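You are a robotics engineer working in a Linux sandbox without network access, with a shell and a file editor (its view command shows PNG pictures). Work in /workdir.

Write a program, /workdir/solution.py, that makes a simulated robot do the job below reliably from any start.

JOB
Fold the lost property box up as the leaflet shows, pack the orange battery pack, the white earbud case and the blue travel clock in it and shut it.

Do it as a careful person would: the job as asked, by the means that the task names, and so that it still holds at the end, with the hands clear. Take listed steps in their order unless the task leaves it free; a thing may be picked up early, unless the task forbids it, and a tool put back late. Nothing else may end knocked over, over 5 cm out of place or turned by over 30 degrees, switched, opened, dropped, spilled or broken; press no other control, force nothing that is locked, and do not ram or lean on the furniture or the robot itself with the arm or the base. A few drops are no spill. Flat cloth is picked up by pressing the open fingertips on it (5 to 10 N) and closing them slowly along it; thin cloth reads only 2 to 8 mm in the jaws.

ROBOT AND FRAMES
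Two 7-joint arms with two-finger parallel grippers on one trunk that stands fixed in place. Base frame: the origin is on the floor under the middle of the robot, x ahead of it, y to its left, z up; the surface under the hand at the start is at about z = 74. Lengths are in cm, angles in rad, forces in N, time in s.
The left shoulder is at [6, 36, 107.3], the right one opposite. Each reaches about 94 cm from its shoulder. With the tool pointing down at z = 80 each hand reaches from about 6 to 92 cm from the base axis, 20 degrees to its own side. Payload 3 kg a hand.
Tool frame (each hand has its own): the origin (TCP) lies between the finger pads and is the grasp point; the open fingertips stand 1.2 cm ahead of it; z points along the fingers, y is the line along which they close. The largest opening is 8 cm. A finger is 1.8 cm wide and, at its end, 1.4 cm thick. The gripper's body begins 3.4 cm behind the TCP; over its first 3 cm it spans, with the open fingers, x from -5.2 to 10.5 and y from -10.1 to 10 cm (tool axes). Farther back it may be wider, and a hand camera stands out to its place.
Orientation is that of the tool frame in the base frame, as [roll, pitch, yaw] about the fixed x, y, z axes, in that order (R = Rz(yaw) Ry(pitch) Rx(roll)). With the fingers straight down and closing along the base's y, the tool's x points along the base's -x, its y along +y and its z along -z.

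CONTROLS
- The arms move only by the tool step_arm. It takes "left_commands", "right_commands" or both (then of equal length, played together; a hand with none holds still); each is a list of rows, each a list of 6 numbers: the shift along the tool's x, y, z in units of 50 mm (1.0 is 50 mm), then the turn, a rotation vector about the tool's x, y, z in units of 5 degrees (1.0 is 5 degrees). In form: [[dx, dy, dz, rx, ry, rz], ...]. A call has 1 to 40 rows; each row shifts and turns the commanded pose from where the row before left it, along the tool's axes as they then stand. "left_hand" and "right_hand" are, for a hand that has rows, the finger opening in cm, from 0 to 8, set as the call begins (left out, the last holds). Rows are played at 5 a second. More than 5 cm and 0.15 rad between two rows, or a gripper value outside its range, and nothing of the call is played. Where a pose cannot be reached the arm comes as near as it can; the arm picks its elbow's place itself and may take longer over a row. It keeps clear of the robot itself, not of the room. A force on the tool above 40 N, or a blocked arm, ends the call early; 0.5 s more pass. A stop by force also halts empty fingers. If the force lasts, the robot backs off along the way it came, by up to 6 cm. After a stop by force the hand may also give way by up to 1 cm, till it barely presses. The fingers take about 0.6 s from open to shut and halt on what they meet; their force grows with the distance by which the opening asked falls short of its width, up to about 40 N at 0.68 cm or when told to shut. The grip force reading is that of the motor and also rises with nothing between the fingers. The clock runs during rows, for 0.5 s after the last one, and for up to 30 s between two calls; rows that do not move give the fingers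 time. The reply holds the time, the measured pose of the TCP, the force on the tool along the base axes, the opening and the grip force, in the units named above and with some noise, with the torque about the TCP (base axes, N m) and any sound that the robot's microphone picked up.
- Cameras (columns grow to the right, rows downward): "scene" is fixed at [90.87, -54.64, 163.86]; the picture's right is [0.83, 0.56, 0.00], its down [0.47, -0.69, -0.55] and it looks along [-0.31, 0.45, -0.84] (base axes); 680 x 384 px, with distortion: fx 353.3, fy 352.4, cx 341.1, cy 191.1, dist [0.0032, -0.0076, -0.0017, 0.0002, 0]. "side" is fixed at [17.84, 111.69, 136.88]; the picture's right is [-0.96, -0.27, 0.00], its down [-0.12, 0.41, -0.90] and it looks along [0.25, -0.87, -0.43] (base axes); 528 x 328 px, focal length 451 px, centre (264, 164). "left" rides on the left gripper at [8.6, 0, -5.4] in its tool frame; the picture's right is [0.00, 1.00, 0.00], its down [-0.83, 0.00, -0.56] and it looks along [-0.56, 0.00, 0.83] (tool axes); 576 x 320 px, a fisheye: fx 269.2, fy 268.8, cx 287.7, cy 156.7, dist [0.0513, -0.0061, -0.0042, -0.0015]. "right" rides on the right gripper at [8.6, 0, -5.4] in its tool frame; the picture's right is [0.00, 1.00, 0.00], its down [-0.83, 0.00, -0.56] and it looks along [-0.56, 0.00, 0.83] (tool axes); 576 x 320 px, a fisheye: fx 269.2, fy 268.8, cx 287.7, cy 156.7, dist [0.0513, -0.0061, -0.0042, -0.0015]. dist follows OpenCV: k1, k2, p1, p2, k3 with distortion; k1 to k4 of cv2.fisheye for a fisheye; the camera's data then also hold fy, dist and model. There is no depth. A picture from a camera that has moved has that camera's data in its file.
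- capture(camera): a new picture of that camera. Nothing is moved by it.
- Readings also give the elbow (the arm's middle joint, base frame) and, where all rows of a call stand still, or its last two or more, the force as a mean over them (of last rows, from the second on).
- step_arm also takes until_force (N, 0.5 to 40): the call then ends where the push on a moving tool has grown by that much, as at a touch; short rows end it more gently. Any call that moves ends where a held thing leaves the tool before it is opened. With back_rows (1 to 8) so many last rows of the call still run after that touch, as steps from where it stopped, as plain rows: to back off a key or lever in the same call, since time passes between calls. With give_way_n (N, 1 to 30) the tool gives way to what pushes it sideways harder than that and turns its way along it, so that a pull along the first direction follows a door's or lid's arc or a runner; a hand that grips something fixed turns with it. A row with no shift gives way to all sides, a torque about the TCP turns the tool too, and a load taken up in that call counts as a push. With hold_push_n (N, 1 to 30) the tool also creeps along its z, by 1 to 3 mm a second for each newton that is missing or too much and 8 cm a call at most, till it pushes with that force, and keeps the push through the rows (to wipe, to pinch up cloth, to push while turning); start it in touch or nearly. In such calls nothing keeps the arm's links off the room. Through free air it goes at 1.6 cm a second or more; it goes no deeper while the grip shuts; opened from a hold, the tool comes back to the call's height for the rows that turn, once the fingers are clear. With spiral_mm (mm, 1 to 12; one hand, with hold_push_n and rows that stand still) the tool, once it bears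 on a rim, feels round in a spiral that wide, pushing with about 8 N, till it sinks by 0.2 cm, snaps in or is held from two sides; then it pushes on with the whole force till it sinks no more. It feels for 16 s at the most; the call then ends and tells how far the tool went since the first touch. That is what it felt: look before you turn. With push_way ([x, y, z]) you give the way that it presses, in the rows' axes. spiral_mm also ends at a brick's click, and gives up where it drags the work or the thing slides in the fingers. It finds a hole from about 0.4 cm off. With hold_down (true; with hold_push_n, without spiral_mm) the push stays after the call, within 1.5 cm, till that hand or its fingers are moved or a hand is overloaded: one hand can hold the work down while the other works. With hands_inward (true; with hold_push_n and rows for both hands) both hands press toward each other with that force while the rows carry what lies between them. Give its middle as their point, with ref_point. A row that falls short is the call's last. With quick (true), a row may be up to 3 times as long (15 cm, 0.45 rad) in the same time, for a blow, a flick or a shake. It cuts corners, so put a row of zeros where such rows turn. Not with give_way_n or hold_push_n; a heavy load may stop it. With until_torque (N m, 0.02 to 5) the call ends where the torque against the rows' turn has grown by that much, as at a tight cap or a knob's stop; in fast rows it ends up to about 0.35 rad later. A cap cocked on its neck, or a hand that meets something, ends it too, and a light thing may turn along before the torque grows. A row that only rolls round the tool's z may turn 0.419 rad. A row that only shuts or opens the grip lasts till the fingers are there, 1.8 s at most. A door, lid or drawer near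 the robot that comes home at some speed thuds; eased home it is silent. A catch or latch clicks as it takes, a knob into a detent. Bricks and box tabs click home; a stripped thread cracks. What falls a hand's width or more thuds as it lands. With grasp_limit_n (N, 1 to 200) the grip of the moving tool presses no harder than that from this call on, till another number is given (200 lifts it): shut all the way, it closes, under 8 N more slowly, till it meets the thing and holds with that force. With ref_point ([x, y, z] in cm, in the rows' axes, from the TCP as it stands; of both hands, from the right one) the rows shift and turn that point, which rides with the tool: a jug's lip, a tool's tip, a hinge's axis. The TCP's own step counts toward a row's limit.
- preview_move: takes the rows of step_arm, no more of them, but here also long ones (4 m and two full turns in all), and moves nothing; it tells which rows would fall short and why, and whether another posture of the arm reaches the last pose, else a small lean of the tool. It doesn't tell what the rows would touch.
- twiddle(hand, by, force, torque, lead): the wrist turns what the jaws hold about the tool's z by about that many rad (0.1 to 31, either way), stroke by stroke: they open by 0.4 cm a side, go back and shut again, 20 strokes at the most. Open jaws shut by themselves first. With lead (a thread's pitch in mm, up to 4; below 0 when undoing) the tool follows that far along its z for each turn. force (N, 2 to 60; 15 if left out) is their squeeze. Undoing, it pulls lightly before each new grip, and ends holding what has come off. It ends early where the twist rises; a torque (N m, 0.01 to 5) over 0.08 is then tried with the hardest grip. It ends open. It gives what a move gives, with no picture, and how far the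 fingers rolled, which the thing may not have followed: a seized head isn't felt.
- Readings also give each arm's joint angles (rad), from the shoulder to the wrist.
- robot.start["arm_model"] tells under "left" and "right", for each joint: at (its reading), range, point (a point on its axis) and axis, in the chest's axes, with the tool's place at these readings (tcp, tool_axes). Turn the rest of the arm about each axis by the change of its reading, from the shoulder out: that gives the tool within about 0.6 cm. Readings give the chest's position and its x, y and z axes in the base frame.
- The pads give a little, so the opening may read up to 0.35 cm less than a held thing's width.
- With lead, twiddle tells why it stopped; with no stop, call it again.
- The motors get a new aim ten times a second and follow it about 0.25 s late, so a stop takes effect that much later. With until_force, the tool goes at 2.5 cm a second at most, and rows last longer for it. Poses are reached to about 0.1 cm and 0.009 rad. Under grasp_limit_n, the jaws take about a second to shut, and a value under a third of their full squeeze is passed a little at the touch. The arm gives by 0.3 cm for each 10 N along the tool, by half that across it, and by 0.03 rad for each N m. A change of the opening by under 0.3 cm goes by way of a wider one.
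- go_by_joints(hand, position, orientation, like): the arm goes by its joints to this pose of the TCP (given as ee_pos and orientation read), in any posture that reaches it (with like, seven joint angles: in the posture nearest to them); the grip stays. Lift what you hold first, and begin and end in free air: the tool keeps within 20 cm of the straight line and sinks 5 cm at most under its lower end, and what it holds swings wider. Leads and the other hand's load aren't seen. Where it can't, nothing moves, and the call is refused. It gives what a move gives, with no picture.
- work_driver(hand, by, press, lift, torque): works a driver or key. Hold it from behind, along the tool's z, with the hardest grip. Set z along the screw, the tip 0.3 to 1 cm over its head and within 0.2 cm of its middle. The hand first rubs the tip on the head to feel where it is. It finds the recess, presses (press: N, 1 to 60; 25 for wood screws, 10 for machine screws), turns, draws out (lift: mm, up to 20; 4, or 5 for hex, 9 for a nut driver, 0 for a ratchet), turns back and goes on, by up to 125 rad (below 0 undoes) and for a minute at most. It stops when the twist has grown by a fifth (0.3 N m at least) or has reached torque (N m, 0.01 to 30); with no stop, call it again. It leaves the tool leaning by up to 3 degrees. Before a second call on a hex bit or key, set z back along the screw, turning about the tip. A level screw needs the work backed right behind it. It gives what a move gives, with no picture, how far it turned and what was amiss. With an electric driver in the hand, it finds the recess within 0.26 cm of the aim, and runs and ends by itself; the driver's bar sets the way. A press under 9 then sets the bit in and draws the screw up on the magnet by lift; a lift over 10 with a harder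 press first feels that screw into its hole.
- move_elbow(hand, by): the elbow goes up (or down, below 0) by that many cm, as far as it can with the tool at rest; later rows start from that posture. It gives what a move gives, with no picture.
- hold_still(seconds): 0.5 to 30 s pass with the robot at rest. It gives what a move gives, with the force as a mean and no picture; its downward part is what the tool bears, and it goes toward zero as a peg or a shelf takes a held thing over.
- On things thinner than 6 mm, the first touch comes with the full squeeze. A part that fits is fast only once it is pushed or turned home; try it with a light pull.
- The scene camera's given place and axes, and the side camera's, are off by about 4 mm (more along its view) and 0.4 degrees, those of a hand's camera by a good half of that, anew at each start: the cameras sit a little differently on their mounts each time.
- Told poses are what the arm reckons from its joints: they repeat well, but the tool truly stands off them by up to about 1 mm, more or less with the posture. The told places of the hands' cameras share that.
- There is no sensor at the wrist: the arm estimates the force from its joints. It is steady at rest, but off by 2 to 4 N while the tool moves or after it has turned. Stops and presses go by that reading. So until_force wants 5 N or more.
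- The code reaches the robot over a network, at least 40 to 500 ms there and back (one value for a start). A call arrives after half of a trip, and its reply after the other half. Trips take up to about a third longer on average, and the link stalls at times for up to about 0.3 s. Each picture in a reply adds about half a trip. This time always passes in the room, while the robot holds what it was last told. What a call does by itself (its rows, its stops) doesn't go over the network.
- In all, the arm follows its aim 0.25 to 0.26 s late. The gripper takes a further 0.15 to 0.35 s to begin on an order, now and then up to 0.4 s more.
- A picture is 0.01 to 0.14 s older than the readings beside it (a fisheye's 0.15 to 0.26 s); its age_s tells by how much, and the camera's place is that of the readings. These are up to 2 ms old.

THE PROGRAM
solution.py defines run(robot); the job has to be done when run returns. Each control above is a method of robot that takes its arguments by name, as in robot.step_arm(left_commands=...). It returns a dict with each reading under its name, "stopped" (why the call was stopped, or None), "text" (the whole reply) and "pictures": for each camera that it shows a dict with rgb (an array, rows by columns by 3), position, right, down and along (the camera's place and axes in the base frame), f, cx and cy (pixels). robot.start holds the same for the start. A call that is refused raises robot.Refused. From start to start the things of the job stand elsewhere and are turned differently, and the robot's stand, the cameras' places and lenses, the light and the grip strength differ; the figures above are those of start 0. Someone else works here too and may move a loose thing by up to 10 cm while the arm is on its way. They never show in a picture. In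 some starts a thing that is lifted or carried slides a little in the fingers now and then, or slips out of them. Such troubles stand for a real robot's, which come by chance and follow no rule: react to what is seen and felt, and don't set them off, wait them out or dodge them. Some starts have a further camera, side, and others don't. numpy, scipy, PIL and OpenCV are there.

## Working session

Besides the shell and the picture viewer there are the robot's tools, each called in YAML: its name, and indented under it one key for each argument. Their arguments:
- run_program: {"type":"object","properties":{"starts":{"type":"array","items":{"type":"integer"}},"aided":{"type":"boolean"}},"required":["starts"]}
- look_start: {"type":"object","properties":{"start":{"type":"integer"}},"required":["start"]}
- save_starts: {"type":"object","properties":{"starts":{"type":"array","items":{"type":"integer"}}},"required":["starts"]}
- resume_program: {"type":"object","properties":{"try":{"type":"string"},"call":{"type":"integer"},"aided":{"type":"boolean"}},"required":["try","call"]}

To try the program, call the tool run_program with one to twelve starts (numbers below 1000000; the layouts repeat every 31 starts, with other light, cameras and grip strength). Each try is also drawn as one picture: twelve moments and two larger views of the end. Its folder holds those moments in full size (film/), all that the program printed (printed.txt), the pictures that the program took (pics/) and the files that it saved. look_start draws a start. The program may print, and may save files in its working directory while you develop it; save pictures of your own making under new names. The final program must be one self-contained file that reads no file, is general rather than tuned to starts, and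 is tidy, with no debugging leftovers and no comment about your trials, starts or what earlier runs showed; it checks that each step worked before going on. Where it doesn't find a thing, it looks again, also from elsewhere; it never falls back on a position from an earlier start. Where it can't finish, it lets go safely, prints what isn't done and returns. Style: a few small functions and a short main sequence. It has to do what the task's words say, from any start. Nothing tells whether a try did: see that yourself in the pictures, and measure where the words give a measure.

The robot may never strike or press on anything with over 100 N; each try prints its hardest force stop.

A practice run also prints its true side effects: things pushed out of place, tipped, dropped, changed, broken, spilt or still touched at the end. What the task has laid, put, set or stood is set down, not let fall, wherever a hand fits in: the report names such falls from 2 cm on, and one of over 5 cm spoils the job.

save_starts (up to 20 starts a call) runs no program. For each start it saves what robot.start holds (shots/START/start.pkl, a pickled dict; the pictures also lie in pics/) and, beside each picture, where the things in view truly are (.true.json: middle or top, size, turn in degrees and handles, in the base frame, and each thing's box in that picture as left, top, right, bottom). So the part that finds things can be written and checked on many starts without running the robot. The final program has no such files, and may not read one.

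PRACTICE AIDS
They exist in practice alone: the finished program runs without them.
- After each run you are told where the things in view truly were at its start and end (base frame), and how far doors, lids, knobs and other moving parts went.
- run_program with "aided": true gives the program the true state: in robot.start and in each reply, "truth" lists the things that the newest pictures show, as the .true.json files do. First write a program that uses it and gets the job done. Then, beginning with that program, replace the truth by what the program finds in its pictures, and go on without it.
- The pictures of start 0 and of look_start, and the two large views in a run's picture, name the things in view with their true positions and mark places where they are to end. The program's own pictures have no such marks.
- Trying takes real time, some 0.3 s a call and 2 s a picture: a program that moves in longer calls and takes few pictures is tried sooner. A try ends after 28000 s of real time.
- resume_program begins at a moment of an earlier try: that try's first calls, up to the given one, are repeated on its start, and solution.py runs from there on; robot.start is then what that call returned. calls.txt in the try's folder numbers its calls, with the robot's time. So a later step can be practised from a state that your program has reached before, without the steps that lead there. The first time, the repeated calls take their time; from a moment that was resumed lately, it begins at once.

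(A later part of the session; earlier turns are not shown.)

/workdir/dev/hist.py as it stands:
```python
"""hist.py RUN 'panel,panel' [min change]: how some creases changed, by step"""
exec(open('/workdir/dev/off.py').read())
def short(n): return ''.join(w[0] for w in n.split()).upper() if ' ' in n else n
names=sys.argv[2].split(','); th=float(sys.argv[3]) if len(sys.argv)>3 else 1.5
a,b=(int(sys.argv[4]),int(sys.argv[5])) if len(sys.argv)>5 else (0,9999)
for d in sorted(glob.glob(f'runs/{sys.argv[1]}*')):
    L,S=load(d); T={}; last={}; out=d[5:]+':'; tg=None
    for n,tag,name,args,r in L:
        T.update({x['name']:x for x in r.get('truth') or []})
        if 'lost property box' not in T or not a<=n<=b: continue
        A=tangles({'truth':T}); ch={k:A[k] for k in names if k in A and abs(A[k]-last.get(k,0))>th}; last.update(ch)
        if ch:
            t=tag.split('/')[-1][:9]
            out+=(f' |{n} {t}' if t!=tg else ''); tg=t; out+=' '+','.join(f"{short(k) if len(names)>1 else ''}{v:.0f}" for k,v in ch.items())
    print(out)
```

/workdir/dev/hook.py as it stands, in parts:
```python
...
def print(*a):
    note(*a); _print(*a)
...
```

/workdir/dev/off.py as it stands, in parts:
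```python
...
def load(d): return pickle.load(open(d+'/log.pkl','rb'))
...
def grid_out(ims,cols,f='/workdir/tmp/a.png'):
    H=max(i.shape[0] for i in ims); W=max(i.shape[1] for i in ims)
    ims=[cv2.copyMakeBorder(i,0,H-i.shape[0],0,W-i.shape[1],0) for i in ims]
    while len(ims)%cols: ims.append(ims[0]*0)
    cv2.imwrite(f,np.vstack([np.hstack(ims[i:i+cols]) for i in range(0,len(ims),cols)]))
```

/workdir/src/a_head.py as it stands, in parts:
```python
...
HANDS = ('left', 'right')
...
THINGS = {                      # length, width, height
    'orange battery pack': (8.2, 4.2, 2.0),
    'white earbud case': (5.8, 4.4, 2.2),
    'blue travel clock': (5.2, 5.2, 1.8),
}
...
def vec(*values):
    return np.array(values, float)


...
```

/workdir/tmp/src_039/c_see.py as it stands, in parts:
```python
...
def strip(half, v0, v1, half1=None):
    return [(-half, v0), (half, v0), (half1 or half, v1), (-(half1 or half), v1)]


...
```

run_program:
  starts: [85,86,89,90,91,92]
  aided: true

```text
start 85: the program ran to its end; ended at 1040 s after 471 calls; force stops 0; side effects: none; picture: runs/051_start85/film.png
truly, at the start (base frame, cm): lost property box middle [66.0, 11.9, 74.1], turned 175.0 degrees; orange battery pack middle [66.5, -32.1, 75.0], turned -96.0 degrees; lost property box inside top [65.9, 11.8, 74.2], turned 175.0 degrees; white earbud case middle [61.7, -44.6, 75.1], turned 113.0 degrees; blue travel clock middle [74.6, 37.9, 74.9], turned -145.0 degrees; lost property box right side middle [53.8, 12.9, 74.1], turned to 0.0 degrees (shut 90.0, open 0.0); lost property box right front ear middle [54.7, 24.0, 74.1], turned to -0.0 degrees (shut 90.0, open 0.0); lost property box right lid wing middle [52.9, -9.3, 74.1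], turned to 0.0 degrees (shut 90.0, open 0.0); lost property box right back ear middle [52.9, 1.9, 74.1], turned to 0.0 degrees (shut 90.0, open 0.0); lost property box lid flap middle [63.4, -20.1, 74.1], turned to 0.0 degrees (shut 90.0, open 0.0); lost property box front wall middle [66.8, 22.9, 74.1], turned to -0.0 degrees (shut 90.0, open 0.0); lost property box lid middle [64.2, -9.8, 74.1], turned to 0.0 degrees (shut 90.0, open 0.0); lost property box wall top middle [67.1, 25.8, 74.1], turned to -0.0 degrees (shut 90.0, open 0.0); lost property box inner wall middle [67.3, 28.5, 74.1], turned to -0.0 degrees (shut 90.0, open 0.0); lost property box back wall middle [65.1, 0.9, 74.1], turned to -0.0 degrees (shut 90.0, open 0.0); lost property box left lid wing middle [75.5, -11.1, 74.1], turned to 0.0 degrees (shut 90.0, open 0.0)
truly, at the end (base frame, cm): lost property box middle [63.4, 17.0, 74.1], turned -178.0 degrees; orange battery pack middle [63.5, 13.3, 75.2], turned -179.0 degrees; lost property box inside top [63.4, 16.8, 74.2], turned -178.0 degrees; white earbud case middle [67.7, 19.0, 75.3], turned -177.0 degrees; blue travel clock middle [59.4, 18.7, 75.1], turned -179.0 degrees; lost property box wall top middle [63.2, 25.2, 79.3], turned to 84.7 degrees (shut 90.0, open 0.0); lost property box back wall middle [63.7, 8.4, 76.7], turned to 87.7 degrees (shut 90.0, open 0.0); lost property box lid flap middle [63.2, 24.6, 77.1], turned to 87.6 degrees (shut 90.0, open 0.0); lost property box front wall middle [63.2, 25.4, 76.7], turned to 89.5 degrees (shut 90.0, open 0.0); lost property box inner wall middle [63.2, 24.9, 76.8], turned to 94.4 degrees (shut 90.0, open 0.0); lost property box left back ear middle [70.4, 8.9, 76.6], turned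 to 89.5 degrees (shut 90.0, open 0.0); lost property box left front ear middle [69.8, 25.4, 76.6], turned to 89.6 degrees (shut 90.0, open 0.0); lost property box right back ear middle [56.8, 8.5, 76.7], turned to 89.5 degrees (shut 90.0, open 0.0); lost property box right front ear middle [56.5, 25.0, 76.7], turned to 89.6 degrees (shut 90.0, open 0.0); lost property box lid middle [63.4, 16.4, 79.3], turned to 92.2 degrees (shut 90.0, open 0.0); lost property box left lid wing middle [72.5, 17.0, 77.3], turned to 95.0 degrees (shut 90.0, open 0.0)
truly, parts that move: lost property box right side turns from 90 (shut) to 0 (open) degrees: 0 at the start, 0 to 150.8 on the way, 89.8 at the end; lost property box right front ear turns from 90 (shut) to 0 (open) degrees: -0 at the start, -27.9 to 141.9 on the way, 89.6 at the end; lost property box right lid wing turns from 90 (shut) to 0 (open) degrees: 0 at the start, 0 to 157.4 on the way, 92.1 at the end; lost property box right back ear turns from 90 (shut) to 0 (open) degrees: 0 at the start, -30.4 to 158.3 on the way, 89.5 at the end; lost property box lid flap turns from 90 (shut) to 0 (open) degrees: 0 at the start, -1.2 to 119.6 on the way, 87.6 at the end; lost property box front wall turns from 90 (shut) to 0 (open) degrees: -0 at the start, -0 to 90.7 on the way, 89.5 at the end; lost property box lid turns from 90 (shut) to 0 (open) degrees: 0 at the start, -1.1 to 92.2 on the way, 92.2 at the end; lost property box wall top turns from 90 (shut) to 0 (open) degrees: -0 at the start, -0.1 to 99.7 on the way, 84.7 at the end
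The box is folded, packed and shut.

start 86: the program ran to its end; ended at 1259 s after 492 calls; force stops 2, the hardest at 42 N; side effects: none; picture: runs/051_start86/film.png
truly, at the start (base frame, cm): lost property box middle [62.5, 24.1, 74.1], turned -167.0 degrees; orange battery pack middle [48.7, -30.5, 75.0], turned 27.0 degrees; lost property box inside top [62.5, 24.0, 74.2], turned -167.0 degrees; white earbud case middle [68.6, -21.3, 75.1], turned -138.0 degrees; blue travel clock middle [61.5, 52.4, 74.9], turned 64.0 degrees; lost property box right front ear middle [48.1, 32.3, 74.1], turned to -0.0 degrees (shut 90.0, open 0.0); lost property box inner wall middle [58.8, 40.4, 74.1], turned to -0.0 degrees (shut 90.0, open 0.0); lost property box wall top middle [59.4, 37.7, 74.1], turned to -0.0 degrees (shut 90.0, open 0.0); lost property box front wall middle [60.0, 34.9, 74.1], turned to -0.0 degrees (shut 90.0, open 0.0); lost property box right lid wing middle [56.3, 0.0, 74.1], turned to 0.0 degrees (shut 90.0, open 0.0); lost property box right side middle [50.6, 21.4, 74.1], turned to 0.0 degrees (shut 90.0, open 0.0); lost property box left front ear middle [71.9, 37.7, 74.1], turned to -0.0 degrees (shut 90.0, open 0.0); lost property box right back ear middle [53.0, 10.7, 74.1], turned to 0.0 degrees (shut 90.0, open 0.0); lost property box lid flap middle [69.6, -7.1, 74.1], turned to 0.0 degrees (shut 90.0, open 0.0); lost property box lid middle [67.3, 2.9, 74.1], turned to 0.0 degrees (shut 90.0, open 0.0); lost property box left side middle [74.4, 26.8, 74.1], turned to 0.0 degrees (shut 90.0, open 0.0)
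truly, at the end (base frame, cm): lost property box middle [53.9, 17.2, 74.1], turned -180.0 degrees; orange battery pack middle [53.7, 13.0, 75.2], turned 0.0 degrees; lost property box inside top [53.9, 17.1, 74.2], turned -180.0 degrees; white earbud case middle [58.2, 18.7, 75.3], turned -180.0 degrees; blue travel clock middle [49.9, 18.7, 75.1], turned 91.0 degrees; lost property box wall top middle [53.9, 25.5, 79.3], turned to 85.0 degrees (shut 90.0, open 0.0); lost property box front wall middle [53.9, 25.7, 76.7], turned to 89.5 degrees (shut 90.0, open 0.0); lost property box lid flap middle [53.9, 24.8, 77.1], turned to 87.5 degrees (shut 90.0, open 0.0); lost property box back wall middle [54.0, 8.6, 76.7], turned to 87.7 degrees (shut 90.0, open 0.0); lost property box inner wall middle [53.9, 25.2, 76.8], turned to 94.1 degrees (shut 90.0, open 0.0); lost property box left front ear middle [60.6, 25.5, 76.7], turned to 89.6 degrees (shut 90.0, open 0.0); lost property box left back ear middle [60.8, 9.0, 76.7], turned to 89.8 degrees (shut 90.0, open 0.0); lost property box right front ear middle [47.2, 25.4, 76.7], turned to 89.6 degrees (shut 90.0, open 0.0); lost property box right back ear middle [47.2, 8.9, 76.7], turned to 89.9 degrees (shut 90.0, open 0.0); lost property box lid middle [53.9, 16.6, 79.3], turned to 92.4 degrees (shut 90.0, open 0.0); lost property box left lid wing middle [63.0, 17.1, 77.2], turned to 94.4 degrees (shut 90.0, open 0.0)
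truly, parts that move: lost property box right front ear turns from 90 (shut) to 0 (open) degrees: -0 at the start, -38.4 to 140.4 on the way, 89.6 at the end; lost property box inner wall turns from 90 (shut) to 0 (open) degrees: -0 at the start, -0 to 105.4 on the way, 94.1 at the end; lost property box wall top turns from 90 (shut) to 0 (open) degrees: -0 at the start, -0 to 99.5 on the way, 85 at the end; lost property box front wall turns from 90 (shut) to 0 (open) degrees: -0 at the start, -0 to 90.6 on the way, 89.5 at the end; lost property box right lid wing turns from 90 (shut) to 0 (open) degrees: 0 at the start, 0 to 158.2 on the way, 92.8 at the end; lost property box right side turns from 90 (shut) to 0 (open) degrees: 0 at the start, 0 to 153.6 on the way, 90 at the end; lost property box left front ear turns from 90 (shut) to 0 (open) degrees: -0 at the start, -49.5 to 141.4 on the way, 89.6 at the end; lost property box right back ear turns from 90 (shut) to 0 (open) degrees: 0 at the start, -43.2 to 159.3 on the way, 89.9 at the end
  !![248] fold_front/act/press_tabs_home: stopped in row 31 (left hand): the force on the tool passed its limit at 42 N (the readings are from after the stop); the commanded pose is now the me
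pressing the tabs home: stopped in row 31 (left hand): the force on the tool passed its limit at 42 N (the readings are from after the stop); the commanded pose is now the measured one
  !![251] fold_front/act/press_tabs_home: heard: click, click | stopped in row 34 (left hand): the force on the tool passed its limit at 40 N (the readings are from after the stop); the comman
pressing the tabs home: stopped in row 34 (left hand): the force on the tool passed its limit at 40 N (the readings are from after the stop); the commanded pose is now the measured one
The box is folded, packed and shut.

start 89: the program ran to its end; ended at 1075 s after 476 calls; force stops 0; side effects: none; picture: runs/051_start89/film.png
truly, at the start (base frame, cm): lost property box middle [72.6, 24.0, 74.1], turned 151.0 degrees; orange battery pack middle [62.0, -20.0, 75.0], turned -73.0 degrees; lost property box inside top [72.5, 23.9, 74.2], turned 151.0 degrees; white earbud case middle [81.7, -19.9, 75.1], turned -133.0 degrees; blue travel clock middle [75.4, 55.6, 74.9], turned 52.0 degrees; lost property box right side middle [61.9, 30.0, 74.1], turned to 0.0 degrees (shut 90.0, open 0.0); lost property box right front ear middle [67.3, 39.7, 74.1], turned to -0.0 degrees (shut 90.0, open 0.0); lost property box lid flap middle [57.1, -4.0, 74.1], turned to 0.0 degrees (shut 90.0, open 0.0); lost property box left lid wing middle [71.8, -0.8, 74.1], turned to 0.0 degrees (shut 90.0, open 0.0); lost property box right back ear middle [56.6, 20.3, 74.1], turned to 0.0 degrees (shut 90.0, open 0.0); lost property box lid middle [62.1, 5.0, 74.1], turned to 0.0 degrees (shut 90.0, open 0.0); lost property box front wall middle [77.9, 33.7, 74.1], turned to -0.0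 degrees (shut 90.0, open 0.0); lost property box wall top middle [79.3, 36.2, 74.1], turned to -0.0 degrees (shut 90.0, open 0.0); lost property box inner wall middle [80.7, 38.7, 74.1], turned to -0.0 degrees (shut 90.0, open 0.0); lost property box right lid wing middle [52.0, 10.1, 74.1], turned to 0.0 degrees (shut 90.0, open 0.0); lost property box left back ear middle [77.9, 8.5, 74.1], turned to 0.0 degrees (shut 90.0, open 0.0)
truly, at the end (base frame, cm): lost property box middle [64.4, 16.8, 74.1], turned -179.0 degrees; orange battery pack middle [64.1, 12.6, 75.2], turned 1.0 degrees; lost property box inside top [64.4, 16.7, 74.2], turned -179.0 degrees; white earbud case middle [68.2, 18.4, 75.3], turned -177.0 degrees; blue travel clock middle [60.2, 18.4, 75.1], turned 91.0 degrees; lost property box wall top middle [64.3, 25.1, 79.3], turned to 86.8 degrees (shut 90.0, open 0.0); lost property box back wall middle [64.5, 8.3, 76.7], turned to 87.7 degrees (shut 90.0, open 0.0); lost property box front wall middle [64.3, 25.3, 76.7], turned to 89.5 degrees (shut 90.0, open 0.0); lost property box lid flap middle [64.3, 24.5, 77.1], turned to 87.5 degrees (shut 90.0, open 0.0); lost property box inner wall middle [64.3, 24.8, 76.8], turned to 92.4 degrees (shut 90.0, open 0.0); lost property box left front ear middle [70.9, 25.2, 76.7], turned to 89.6 degrees (shut 90.0, open 0.0); lost property box left back ear middle [71.3, 8.7, 76.7], turned to 89.5 degrees (shut 90.0, open 0.0); lost property box right back ear middle [57.6, 8.5, 76.7], turned to 89.6 degrees (shut 90.0, open 0.0); lost property box right front ear middle [57.5, 25.0, 76.7], turned to 89.6 degrees (shut 90.0, open 0.0); lost property box lid middle [64.4, 16.3, 79.3], turned to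 92.3 degrees (shut 90.0, open 0.0); lost property box left lid wing middle [73.5, 16.8, 77.2], turned to 94.3 degrees (shut 90.0, open 0.0)
truly, parts that move: lost property box right side turns from 90 (shut) to 0 (open) degrees: 0 at the start, 0 to 150.8 on the way, 89.2 at the end; lost property box right front ear turns from 90 (shut) to 0 (open) degrees: -0 at the start, -27.6 to 141.7 on the way, 89.6 at the end; lost property box lid flap turns from 90 (shut) to 0 (open) degrees: 0 at the start, -1.1 to 119.4 on the way, 87.5 at the end; lost property box left lid wing turns from 90 (shut) to 0 (open) degrees: 0 at the start, -0.1 to 161.2 on the way, 94.3 at the end; lost property box right back ear turns from 90 (shut) to 0 (open) degrees: 0 at the start, -30.5 to 158.7 on the way, 89.6 at the end; lost property box lid turns from 90 (shut) to 0 (open) degrees: 0 at the start, -1.1 to 92.3 on the way, 92.3 at the end; lost property box front wall turns from 90 (shut) to 0 (open) degrees: -0 at the start, -0 to 90.6 on the way, 89.5 at the end; lost property box wall top turns from 90 (shut) to 0 (open) degrees: -0 at the start, -0.1 to 99.4 on the way, 86.8 at the end
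The box is folded, packed and shut.

start 90: the program ran to its end; ended at 1056 s after 464 calls; force stops 0; side effects: none; picture: runs/051_start90/film.png
truly, at the start (base frame, cm): lost property box middle [56.4, 10.4, 74.1], turned -177.0 degrees; orange battery pack middle [55.9, -35.9, 75.0], turned 110.0 degrees; lost property box inside top [56.4, 10.3, 74.2], turned -177.0 degrees; white earbud case middle [77.9, -36.2, 75.1], turned -127.0 degrees; blue travel clock middle [55.9, 40.4, 74.9], turned -80.0 degrees; lost property box inner wall middle [55.6, 27.1, 74.1], turned to -0.0 degrees (shut 90.0, open 0.0); lost property box wall top middle [55.7, 24.3, 74.1], turned to -0.0 degrees (shut 90.0, open 0.0); lost property box front wall middle [55.8, 21.4, 74.1], turned to -0.0 degrees (shut 90.0, open 0.0); lost property box left front ear middle [68.0, 22.1, 74.1], turned to -0.0 degrees (shut 90.0, open 0.0); lost property box lid flap middle [57.9, -21.7, 74.1], turned to 0.0 degrees (shut 90.0, open 0.0); lost property box right front ear middle [43.7, 20.9, 74.1], turned to -0.0 degrees (shut 90.0, open 0.0); lost property box right lid wing middle [46.1, -12.3, 74.1], turned to 0.0 degrees (shut 90.0, open 0.0); lost property box lid middle [57.4, -11.4, 74.1], turned to 0.0 degrees (shut 90.0, open 0.0); lost property box left side middle [68.6, 10.9, 74.1], turned to 0.0 degrees (shut 90.0, open 0.0); lost property box right side middle [44.2, 9.8, 74.1], turned to 0.0 degrees (shut 90.0, open 0.0); lost property box right back ear middle [44.7, -1.2, 74.1], turned to 0.0 degrees (shut 90.0, open 0.0)
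truly, at the end (base frame, cm): lost property box middle [53.5, 16.9, 74.1], turned -179.0 degrees; orange battery pack middle [53.6, 12.9, 75.2], turned -179.0 degrees; lost property box inside top [53.5, 16.8, 74.2], turned -179.0 degrees; white earbud case middle [57.8, 18.5, 75.3], turned -179.0 degrees; blue travel clock middle [49.6, 18.3, 75.1], turned -89.0 degrees; lost property box wall top middle [53.4, 25.2, 79.3], turned to 86.8 degrees (shut 90.0, open 0.0); lost property box lid flap middle [53.4, 24.5, 77.1], turned to 87.7 degrees (shut 90.0, open 0.0); lost property box front wall middle [53.4, 25.4, 76.7], turned to 89.5 degrees (shut 90.0, open 0.0); lost property box back wall middle [53.7, 8.3, 76.7], turned to 87.7 degrees (shut 90.0, open 0.0); lost property box inner wall middle [53.4, 24.9, 76.8], turned to 92.4 degrees (shut 90.0, open 0.0); lost property box left front ear middle [60.0, 25.3, 76.7], turned to 89.6 degrees (shut 90.0, open 0.0); lost property box right front ear middle [46.7, 25.0, 76.7], turned to 89.6 degrees (shut 90.0, open 0.0); lost property box lid middle [53.5, 16.3, 79.3], turned to 92.1 degrees (shut 90.0, open 0.0); lost property box left lid wing middle [62.6, 16.9, 77.3], turned to 94.3 degrees (shut 90.0, open 0.0); lost property box left side middle [63.1, 17.1, 76.7], turned to 90.4 degrees (shut 90.0, open 0.0); lost property box right lid wing middle [44.4, 16.5, 77.3], turned to 92.4 degrees (shut 90.0, open 0.0)
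truly, parts that move: lost property box inner wall turns from 90 (shut) to 0 (open) degrees: -0 at the start, -0 to 106 on the way, 92.4 at the end; lost property box wall top turns from 90 (shut) to 0 (open) degrees: -0 at the start, -0.1 to 99.6 on the way, 86.8 at the end; lost property box front wall turns from 90 (shut) to 0 (open) degrees: -0 at the start, -0.6 to 90.6 on the way, 89.5 at the end; lost property box left front ear turns from 90 (shut) to 0 (open) degrees: -0 at the start, -49.4 to 140.8 on the way, 89.6 at the end; lost property box lid flap turns from 90 (shut) to 0 (open) degrees: 0 at the start, -0.9 to 119.5 on the way, 87.7 at the end; lost property box right front ear turns from 90 (shut) to 0 (open) degrees: -0 at the start, -27.6 to 140.3 on the way, 89.6 at the end; lost property box right lid wing turns from 90 (shut) to 0 (open) degrees: 0 at the start, 0 to 157.6 on the way, 92.4 at the end; lost property box lid turns from 90 (shut) to 0 (open) degrees: 0 at the start, -1.9 to 92.1 on the way, 92.1 at the end
The box is folded, packed and shut.

start 91: the program ran to its end; ended at 1158 s after 508 calls; force stops 0; side effects: none; picture: runs/051_start91/film.png
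truly, at the start (base frame, cm): lost property box middle [65.0, -7.6, 74.1], turned -171.0 degrees; orange battery pack middle [71.6, -39.6, 75.2], turned 43.0 degrees; lost property box inside top [65.0, -7.7, 74.2], turned -171.0 degrees; white earbud case middle [81.1, -52.2, 75.1], turned 26.0 degrees; blue travel clock middle [53.2, 16.0, 74.9], turned -35.0 degrees; lost property box inner wall middle [62.3, 8.9, 74.1], turned to -0.0 degrees (shut 90.0, open 0.0); lost property box wall top middle [62.7, 6.1, 74.1], turned to -0.0 degrees (shut 90.0, open 0.0); lost property box front wall middle [63.2, 3.3, 74.1], turned to -0.0 degrees (shut 90.0, open 0.0); lost property box left front ear middle [75.2, 5.4, 74.1], turned to -0.0 degrees (shut 90.0, open 0.0); lost property box right front ear middle [51.2, 1.4, 74.1], turned to -0.0 degrees (shut 90.0, open 0.0); lost property box left side middle [77.1, -5.6, 74.1], turned to 0.0 degrees (shut 90.0, open 0.0); lost property box right side middle [53.0, -9.6, 74.1], turned to -0.0 degrees (shut 90.0, open 0.0); box leaflet middle [92.3, 0.4, 87.3], turned -82.0 degrees
truly, at the end (base frame, cm): lost property box middle [53.8, 17.0, 74.1], turned -179.0 degrees; orange battery pack middle [53.9, 12.9, 75.2], turned 0.0 degrees; lost property box inside top [53.8, 16.9, 74.2], turned -179.0 degrees; white earbud case middle [57.9, 18.6, 75.3], turned 0.0 degrees; blue travel clock middle [50.0, 18.5, 75.1], turned 0.0 degrees; lost property box wall top middle [53.7, 25.3, 79.3], turned to 86.8 degrees (shut 90.0, open 0.0); lost property box back wall middle [54.0, 8.5, 76.7], turned to 87.7 degrees (shut 90.0, open 0.0); lost property box front wall middle [53.7, 25.5, 76.7], turned to 89.5 degrees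 (shut 90.0, open 0.0); lost property box lid flap middle [53.7, 24.6, 77.0], turned to 87.4 degrees (shut 90.0, open 0.0); lost property box inner wall middle [53.7, 25.0, 76.8], turned to 92.4 degrees (shut 90.0, open 0.0); lost property box left front ear middle [60.4, 25.4, 76.7], turned to 89.6 degrees (shut 90.0, open 0.0); lost property box left back ear middle [60.8, 8.9, 76.7], turned to 89.5 degrees (shut 90.0, open 0.0); lost property box right front ear middle [47.0, 25.2, 76.7], turned to 89.6 degrees (shut 90.0, open 0.0); lost property box right back ear middle [47.1, 8.7, 76.7], turned to 89.5 degrees (shut 90.0, open 0.0); lost property box lid middle [53.8, 16.5, 79.3], turned to 92.5 degrees (shut 90.0, open 0.0); lost property box left lid wing middle [62.9, 17.0, 77.2], turned to 94.1 degrees (shut 90.0, open 0.0)
truly, parts that move: lost property box inner wall turns from 90 (shut) to 0 (open) degrees: -0 at the start, -0 to 105.7 on the way, 92.4 at the end; lost property box wall top turns from 90 (shut) to 0 (open) degrees: -0 at the start, -0 to 99.6 on the way, 86.8 at the end; lost property box front wall turns from 90 (shut) to 0 (open) degrees: -0 at the start, -0 to 90.7 on the way, 89.5 at the end; lost property box left front ear turns from 90 (shut) to 0 (open) degrees: -0 at the start, -48.1 to 144.5 on the way, 89.6 at the end; lost property box right front ear turns from 90 (shut) to 0 (open) degrees: -0 at the start, -33.9 to 141.1 on the way, 89.6 at the end; lost property box left side turns from 90 (shut) to 0 (open) degrees: 0 at the start, -0.1 to 154.8 on the way, 89.9 at the end; lost property box right side turns from 90 (shut) to 0 (open) degrees: -0 at the start, -0 to 152 on the way, 89.8 at the end; lost property box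 right back ear turns from 90 (shut) to 0 (open) degrees: 0 at the start, -36.2 to 160.5 on the way, 89.5 at the end
pack the blue travel clock: the blue travel clock is not gripped where it was seen
The box is folded, packed and shut.

start 92: the program ran to its end; ended at 1091 s after 482 calls; force stops 0; side effects: none; picture: runs/051_start92/film.png
truly, at the start (base frame, cm): lost property box middle [58.0, 13.3, 74.1], turned 171.0 degrees; orange battery pack middle [54.4, -28.4, 75.0], turned 59.0 degrees; lost property box inside top [57.9, 13.2, 74.2], turned 171.0 degrees; white earbud case middle [68.5, -31.8, 75.1], turned 0.0 degrees; blue travel clock middle [68.8, 48.6, 74.9], turned -54.0 degrees; lost property box right front ear middle [47.7, 26.2, 74.1], turned to -0.0 degrees (shut 90.0, open 0.0); lost property box lid middle [54.5, -8.2, 74.1], turned to 0.0 degrees (shut 90.0, open 0.0); lost property box lid flap middle [52.8, -18.4, 74.1], turned to 0.0 degrees (shut 90.0, open 0.0); lost property box wall top middle [60.2, 27.0, 74.1], turned to -0.0 degrees (shut 90.0, open 0.0); lost property box inner wall middle [60.6, 29.8, 74.1], turned to -0.0 degrees (shut 90.0, open 0.0); lost property box front wall middle [59.7, 24.2, 74.1], turned to -0.0 degrees (shut 90.0, open 0.0); lost property box right lid wing middle [43.3, -6.8, 74.1], turned to 0.0 degrees (shut 90.0, open 0.0); lost property box left lid wing middle [65.6, -10.4, 74.1], turned to 0.0 degrees (shut 90.0, open 0.0); lost property box right side middle [45.9, 15.2, 74.1], turned to -0.0 degrees (shut 90.0, open 0.0); lost property box back wall middle [56.2, 2.3, 74.1], turned to -0.0 degrees (shut 90.0, open 0.0); lost property box right back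 ear middle [44.2, 4.4, 74.1], turned to 0.0 degrees (shut 90.0, open 0.0)
truly, at the end (base frame, cm): lost property box middle [58.6, 16.7, 74.1], turned -178.0 degrees; orange battery pack middle [58.7, 12.5, 75.2], turned 2.0 degrees; lost property box inside top [58.6, 16.5, 74.2], turned -178.0 degrees; white earbud case middle [62.8, 18.5, 75.3], turned 2.0 degrees; blue travel clock middle [54.6, 18.0, 75.1], turned -88.0 degrees; lost property box wall top middle [58.4, 24.9, 79.3], turned to 87.6 degrees (shut 90.0, open 0.0); lost property box front wall middle [58.4, 25.1, 76.7], turned to 89.5 degrees (shut 90.0, open 0.0); lost property box lid flap middle [58.4, 24.3, 77.1], turned to 87.4 degrees (shut 90.0, open 0.0); lost property box back wall middle [58.8, 8.1, 76.7], turned to 87.7 degrees (shut 90.0, open 0.0); lost property box inner wall middle [58.4, 24.6, 76.8], turned to 91.5 degrees (shut 90.0, open 0.0); lost property box left front ear middle [65.0, 25.1, 76.7], turned to 89.6 degrees (shut 90.0, open 0.0); lost property box left back ear middle [65.6, 8.6, 76.7], turned to 89.5 degrees (shut 90.0, open 0.0); lost property box right front ear middle [51.7, 24.7, 76.7], turned to 89.6 degrees (shut 90.0, open 0.0); lost property box right back ear middle [52.0, 8.2, 76.7], turned to 89.5 degrees (shut 90.0, open 0.0); lost property box lid middle [58.6, 16.1, 79.3], turned to 92.4 degrees (shut 90.0, open 0.0); lost property box left lid wing middle [67.7, 16.7, 77.2], turned to 93.8 degrees (shut 90.0, open 0.0)
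truly, parts that move: lost property box right front ear turns from 90 (shut) to 0 (open) degrees: -0 at the start, -36.4 to 141.2 on the way, 89.6 at the end; lost property box lid turns from 90 (shut) to 0 (open) degrees: 0 at the start, -2 to 92.4 on the way, 92.4 at the end; lost property box lid flap turns from 90 (shut) to 0 (open) degrees: 0 at the start, 0 to 120.1 on the way, 87.4 at the end; lost property box wall top turns from 90 (shut) to 0 (open) degrees: -0 at the start, -0 to 99.6 on the way, 87.6 at the end; lost property box inner wall turns from 90 (shut) to 0 (open) degrees: -0 at the start, -0 to 104.4 on the way, 91.5 at the end; lost property box front wall turns from 90 (shut) to 0 (open) degrees: -0 at the start, -0 to 90.6 on the way, 89.5 at the end; lost property box right lid wing turns from 90 (shut) to 0 (open) degrees: 0 at the start, 0 to 157.2 on the way, 91.8 at the end; lost property box left lid wing turns from 90 (shut) to 0 (open) degrees: 0 at the start, -0.1 to 160.4 on the way, 93.8 at the end
The box is folded, packed and shut.
```

```bash
cd /workdir; python3 - <<'E'
exec(open('/workdir/dev/off.py').read())
for d in [d for a in ('039','041','045','048','051') for d in sorted(glob.glob(f'runs/{a}*'))]:
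    L,S=load(d); T={}
    for i,(n,tag,name,args,r) in enumerate(L):
        T.update({x['name']:x for x in r.get('truth') or []})
        if tag.endswith('move_thing') and r['stopped'] and 'left the tool' in r['stopped']:
            h=[h for h in HANDS if h+'_commands' in args][0]; p=vec(*r[h+'_ee_pos'])
            k=min(THINGS,key=lambda k:np.linalg.norm(vec(*T[k]['centre'])-p) if k in T else 99)
            print(d[5:],n,tag[:5],p,'w',r[h+'_gripper_width'],'g',r[h+'_grasp_force'],k[:5],T[k]['centre'])
E
grep -h "packed: seen" runs/0{45,48,51}*/detail.txt | grep "true True" | awk '{print $1,$4}' | sort | uniq -c; grep -h "err=" runs/0{45,48,51}*/detail.txt | grep box= | sed 's/.*err=\[\(.*\)\],\([-0-9.]*\).*/\1 \2/' | awk '{a=($1<0?-$1:$1);b=($2<0?-$2:$2);c=($3<0?-$3:$3); if(a>A)A=a; if(b>B)B=b; if(c>C)C=c; if(a>0.3||b>0.3)k++} END{print NR,A,B,C,k}'
```

```text
039_start26 366 pack/ [ 67.59 -19.63  82.12] w 0.0 g 23.7 white [71.4, -27.1, 75.1]
041_start71 22 clear [ 62.59 -42.46  79.13] w 0.0 g 19.6 orang [62.9, -42.1, 75.0]
045_start76 22 clear [76.44 21.   79.11] w 0.92 g 0.2 blue  [75.8, 20.5, 74.9]
045_start95 22 clear [ 63.87 -41.13  79.13] w 0.05 g 0.1 orang [59.7, -37.2, 75.0]
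048_start78 22 clear [ 71.26 -23.13  78.98] w 0.0 g 19.6 orang [67.7, -22.4, 75.0]
048_start82 36 clear [ 83.12 -31.56  79.17] w 0.48 g 0.1 white [80.0, -31.3, 75.1]
048_start83 405 pack/ [ 75.39 -40.26  82.23] w 0.0 g 21.6 white [75.9, -40.1, 75.1]
048_start83 427 pack/ [ 74.97 -38.08  82.17] w 0.0 g 11.5 white [76.1, -39.9, 75.1]
     34 blue True
     34 orang True
     34 white True
474 0.44 0.3 0.8 7
```

```bash
cd /workdir && python3 - <<'E'
import re,glob,collections
E=collections.defaultdict(list)
for f in [f for a in ('041','045','048','051') for f in glob.glob(f'runs/{a}*/detail.txt')]:
    if 'start64' in f: continue
    for l in open(f):
        if l.startswith('    '):
            for n,a,b in re.findall(r'([a-z ]+): (-?\d+) \((-?\d+)\)',l):
                E[(n.strip(),int(b)>45)].append((int(a),int(b)))
for k,v in sorted(E.items()):
    print(k,len(v),'seen',min(a for a,b in v),max(a for a,b in v),'true',min(b for a,b in v),max(b for a,b in v),'err',min(a-b for a,b in v),max(a-b for a,b in v))
E
for d in runs/0{45,48,51}*; do echo -n "$(basename $d) drags=$(( $(grep -c 'bring_blank box' $d/detail.txt)-2 )) sides=$(grep -c 'fold_sides box' $d/detail.txt) ears=$(grep -c 'fold_ears box' $d/detail.txt) wings=$(grep -c 'fold_wings box' $d/detail.txt) shut=$(grep -c 'shut box' $d/detail.txt) stick="; grep -o '\[[0-9. ]*\]$' $d/detail.txt | tail -n 2 | tr '\n' ' '; echo; done
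```

```text
('back wall', False) 46 seen 23 38 true 26 31 err -4 8
('back wall', True) 44 seen 86 88 true 88 88 err -2 0
('far back ear', True) 23 seen 88 92 true 91 94 err -4 -2
('far front ear', True) 23 seen 81 86 true 82 84 err -2 3
('far side', False) 23 seen 9 13 true 11 12 err -2 2
('far side', True) 23 seen 89 92 true 89 91 err -1 2
('far wing', True) 23 seen 93 97 true 93 96 err -2 2
('flap', True) 23 seen 66 71 true 68 70 err -3 2
('lid', False) 46 seen -8 13 true -1 9 err -11 5
('lid', True) 44 seen 88 95 true 88 93 err -1 3
('near back ear', True) 23 seen 88 97 true 91 99 err -3 -2
('near front ear', True) 23 seen 82 84 true 81 83 err -1 2
('near side', True) 23 seen 87 90 true 87 90 err -2 0
('near wing', True) 23 seen 89 94 true 90 94 err -3 1
045_start72 drags=5 sides=3 ears=4 wings=2 shut=2 stick=[0. 0.] [0. 0.] 
045_start73 drags=5 sides=3 ears=4 wings=2 shut=2 stick=[0. 0.] [0. 0.] 
045_start75 drags=6 sides=3 ears=4 wings=2 shut=2 stick=[0. 0.] [0. 0.] 
045_start76 drags=2 sides=3 ears=4 wings=2 shut=2 stick=[0. 0.] [0. 0.] 
045_start77 drags=3 sides=3 ears=4 wings=2 shut=2 stick=[0. 0.] [0. 0.] 
045_start95 drags=5 sides=3 ears=4 wings=2 shut=2 stick=[0. 0.] [0. 0.] 
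048_start78 drags=3 sides=3 ears=4 wings=2 shut=0 stick=
048_start79 drags=4 sides=3 ears=4 wings=2 shut=2 stick=[0. 0.] [0. 0.] 
048_start81 drags=3 sides=3 ears=4 wings=2 shut=2 stick=[0. 0.] [0. 0.] 
048_start82 drags=2 sides=3 ears=4 wings=2 shut=2 stick=[0. 0.] [0. 0.] 
048_start83 drags=3 sides=3 ears=4 wings=2 shut=2 stick=[0. 0.] [0. 0.] 
048_start84 drags=3 sides=3 ears=4 wings=2 shut=2 stick=[0. 0.] [0. 0.] 
051_start85 drags=2 sides=3 ears=4 wings=2 shut=2 stick=[0. 0.] [0. 0.] 
051_start86 drags=2 sides=3 ears=4 wings=2 shut=2 stick=[0. 0.] [0. 0.] 
051_start89 drags=3 sides=3 ears=4 wings=2 shut=2 stick=[0. 0.] [0. 0.] 
051_start90 drags=1 sides=3 ears=4 wings=2 shut=2 stick=[0. 0.] [0. 0.] 
051_start91 drags=2 sides=3 ears=4 wings=2 shut=2 stick=[0. 0.] [0. 0.] 
051_start92 drags=2 sides=3 ears=4 wings=2 shut=2 stick=[0. 0.] [0. 0.] 
```

```bash
cd /workdir && ls runs | head -8; ls runs/001*/pics | head -20; ls tmp/*.png | head -40; python3 dev/hist.py 051 'back wall,lid' 6 0 330 | cut -c1-260; for s in 85 89; do python3 dev/lg.py 051_start$s 455 470 | grep press_lid | cut -c1-140; done
```

```text
003_start0
004_start0
005_start0
006_start0
007_start0
008_start0
009_start0
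010_start0
tmp/a.png
tmp/all0.png
tmp/all1.png
tmp/all2.png
tmp/b.png
tmp/s0_left.png
tmp/s0_right.png
tmp/s0_scene.png
tmp/s0_side.png
051_start85: |83 start_far BW11 BW0 |264 raise_bac BW66,lid26 BW27 |272 look lid9 |283 fold_flap lid2 |296 fold_wing BW0
051_start86: |98 start_far BW11 BW1 |282 raise_bac BW73,lid17 BW30 |290 look lid4 |314 fold_wing BW0
051_start89: |94 start_far BW11 BW1 |269 raise_bac BW74,lid16 BW30 |277 look lid4 |301 fold_wing BW0
051_start90: |73 start_far BW11 BW0 |256 raise_bac BW74,lid16 BW30 |264 look lid3 |288 fold_wing BW0
051_start91: |98 start_far BW11 BW1 |276 raise_bac BW74,lid16 BW30 |284 look lid3 |308 fold_wing BW0
051_start92: |97 start_far BW11 BW0 |272 raise_bac BW78,lid12 BW31 |280 look lid-1 |304 fold_wing BW4
461 press_lid l[0.2  5.64 9.04] F[-1 -5 -1] w=0.0  
462 press_lid l[0.2  5.68 5.44] F[ 0 -4  0] w=0.0 lid=92 flap=88 B=[63.4 17. ],92 
463 press_lid l[0.2  5.67 5.43] F[ 0 -4 -1] w=0.0 r[  0.16 -17.05  22.33] F[0 2 0] w=7.97  
466 press_lid l[-0.1   5.66  9.02] F[ 0  1 -4] w=0.0  
467 press_lid l[-0.1   5.71  5.39] F[ 2  0 -3] w=0.0 lid=92 flap=88 B=[64.4 16.8],91 
468 press_lid l[-0.11  5.69  5.39] F[ 2  0 -4] w=0.0 r[  0.02 -16.86  22.51] F[-1  2 -2] w=7.98  ls: cannot access 'runs/001*/pics': No such file or directory
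```

```bash
cd /workdir && ls pics | head; ls runs/003_start0/pics | head; ls -d runs/* | wc -l; python3 - <<'E'
exec(open('/workdir/dev/off.py').read())
ims=[cv2.imread(f) for f in sorted(glob.glob('runs/003_start0/pics/*_left.png')+glob.glob('runs/003_start0/pics/*_right.png'))]
print(len(ims)); grid_out([cv2.resize(i,None,fx=0.6,fy=0.6) for i in ims[:9]],3)
E
```

```text
000_left.json
000_left.png
000_right.json
000_right.png
000_scene.json
000_scene.png
000_side.json
000_side.png
003_left.json
003_left.png
87
10
```

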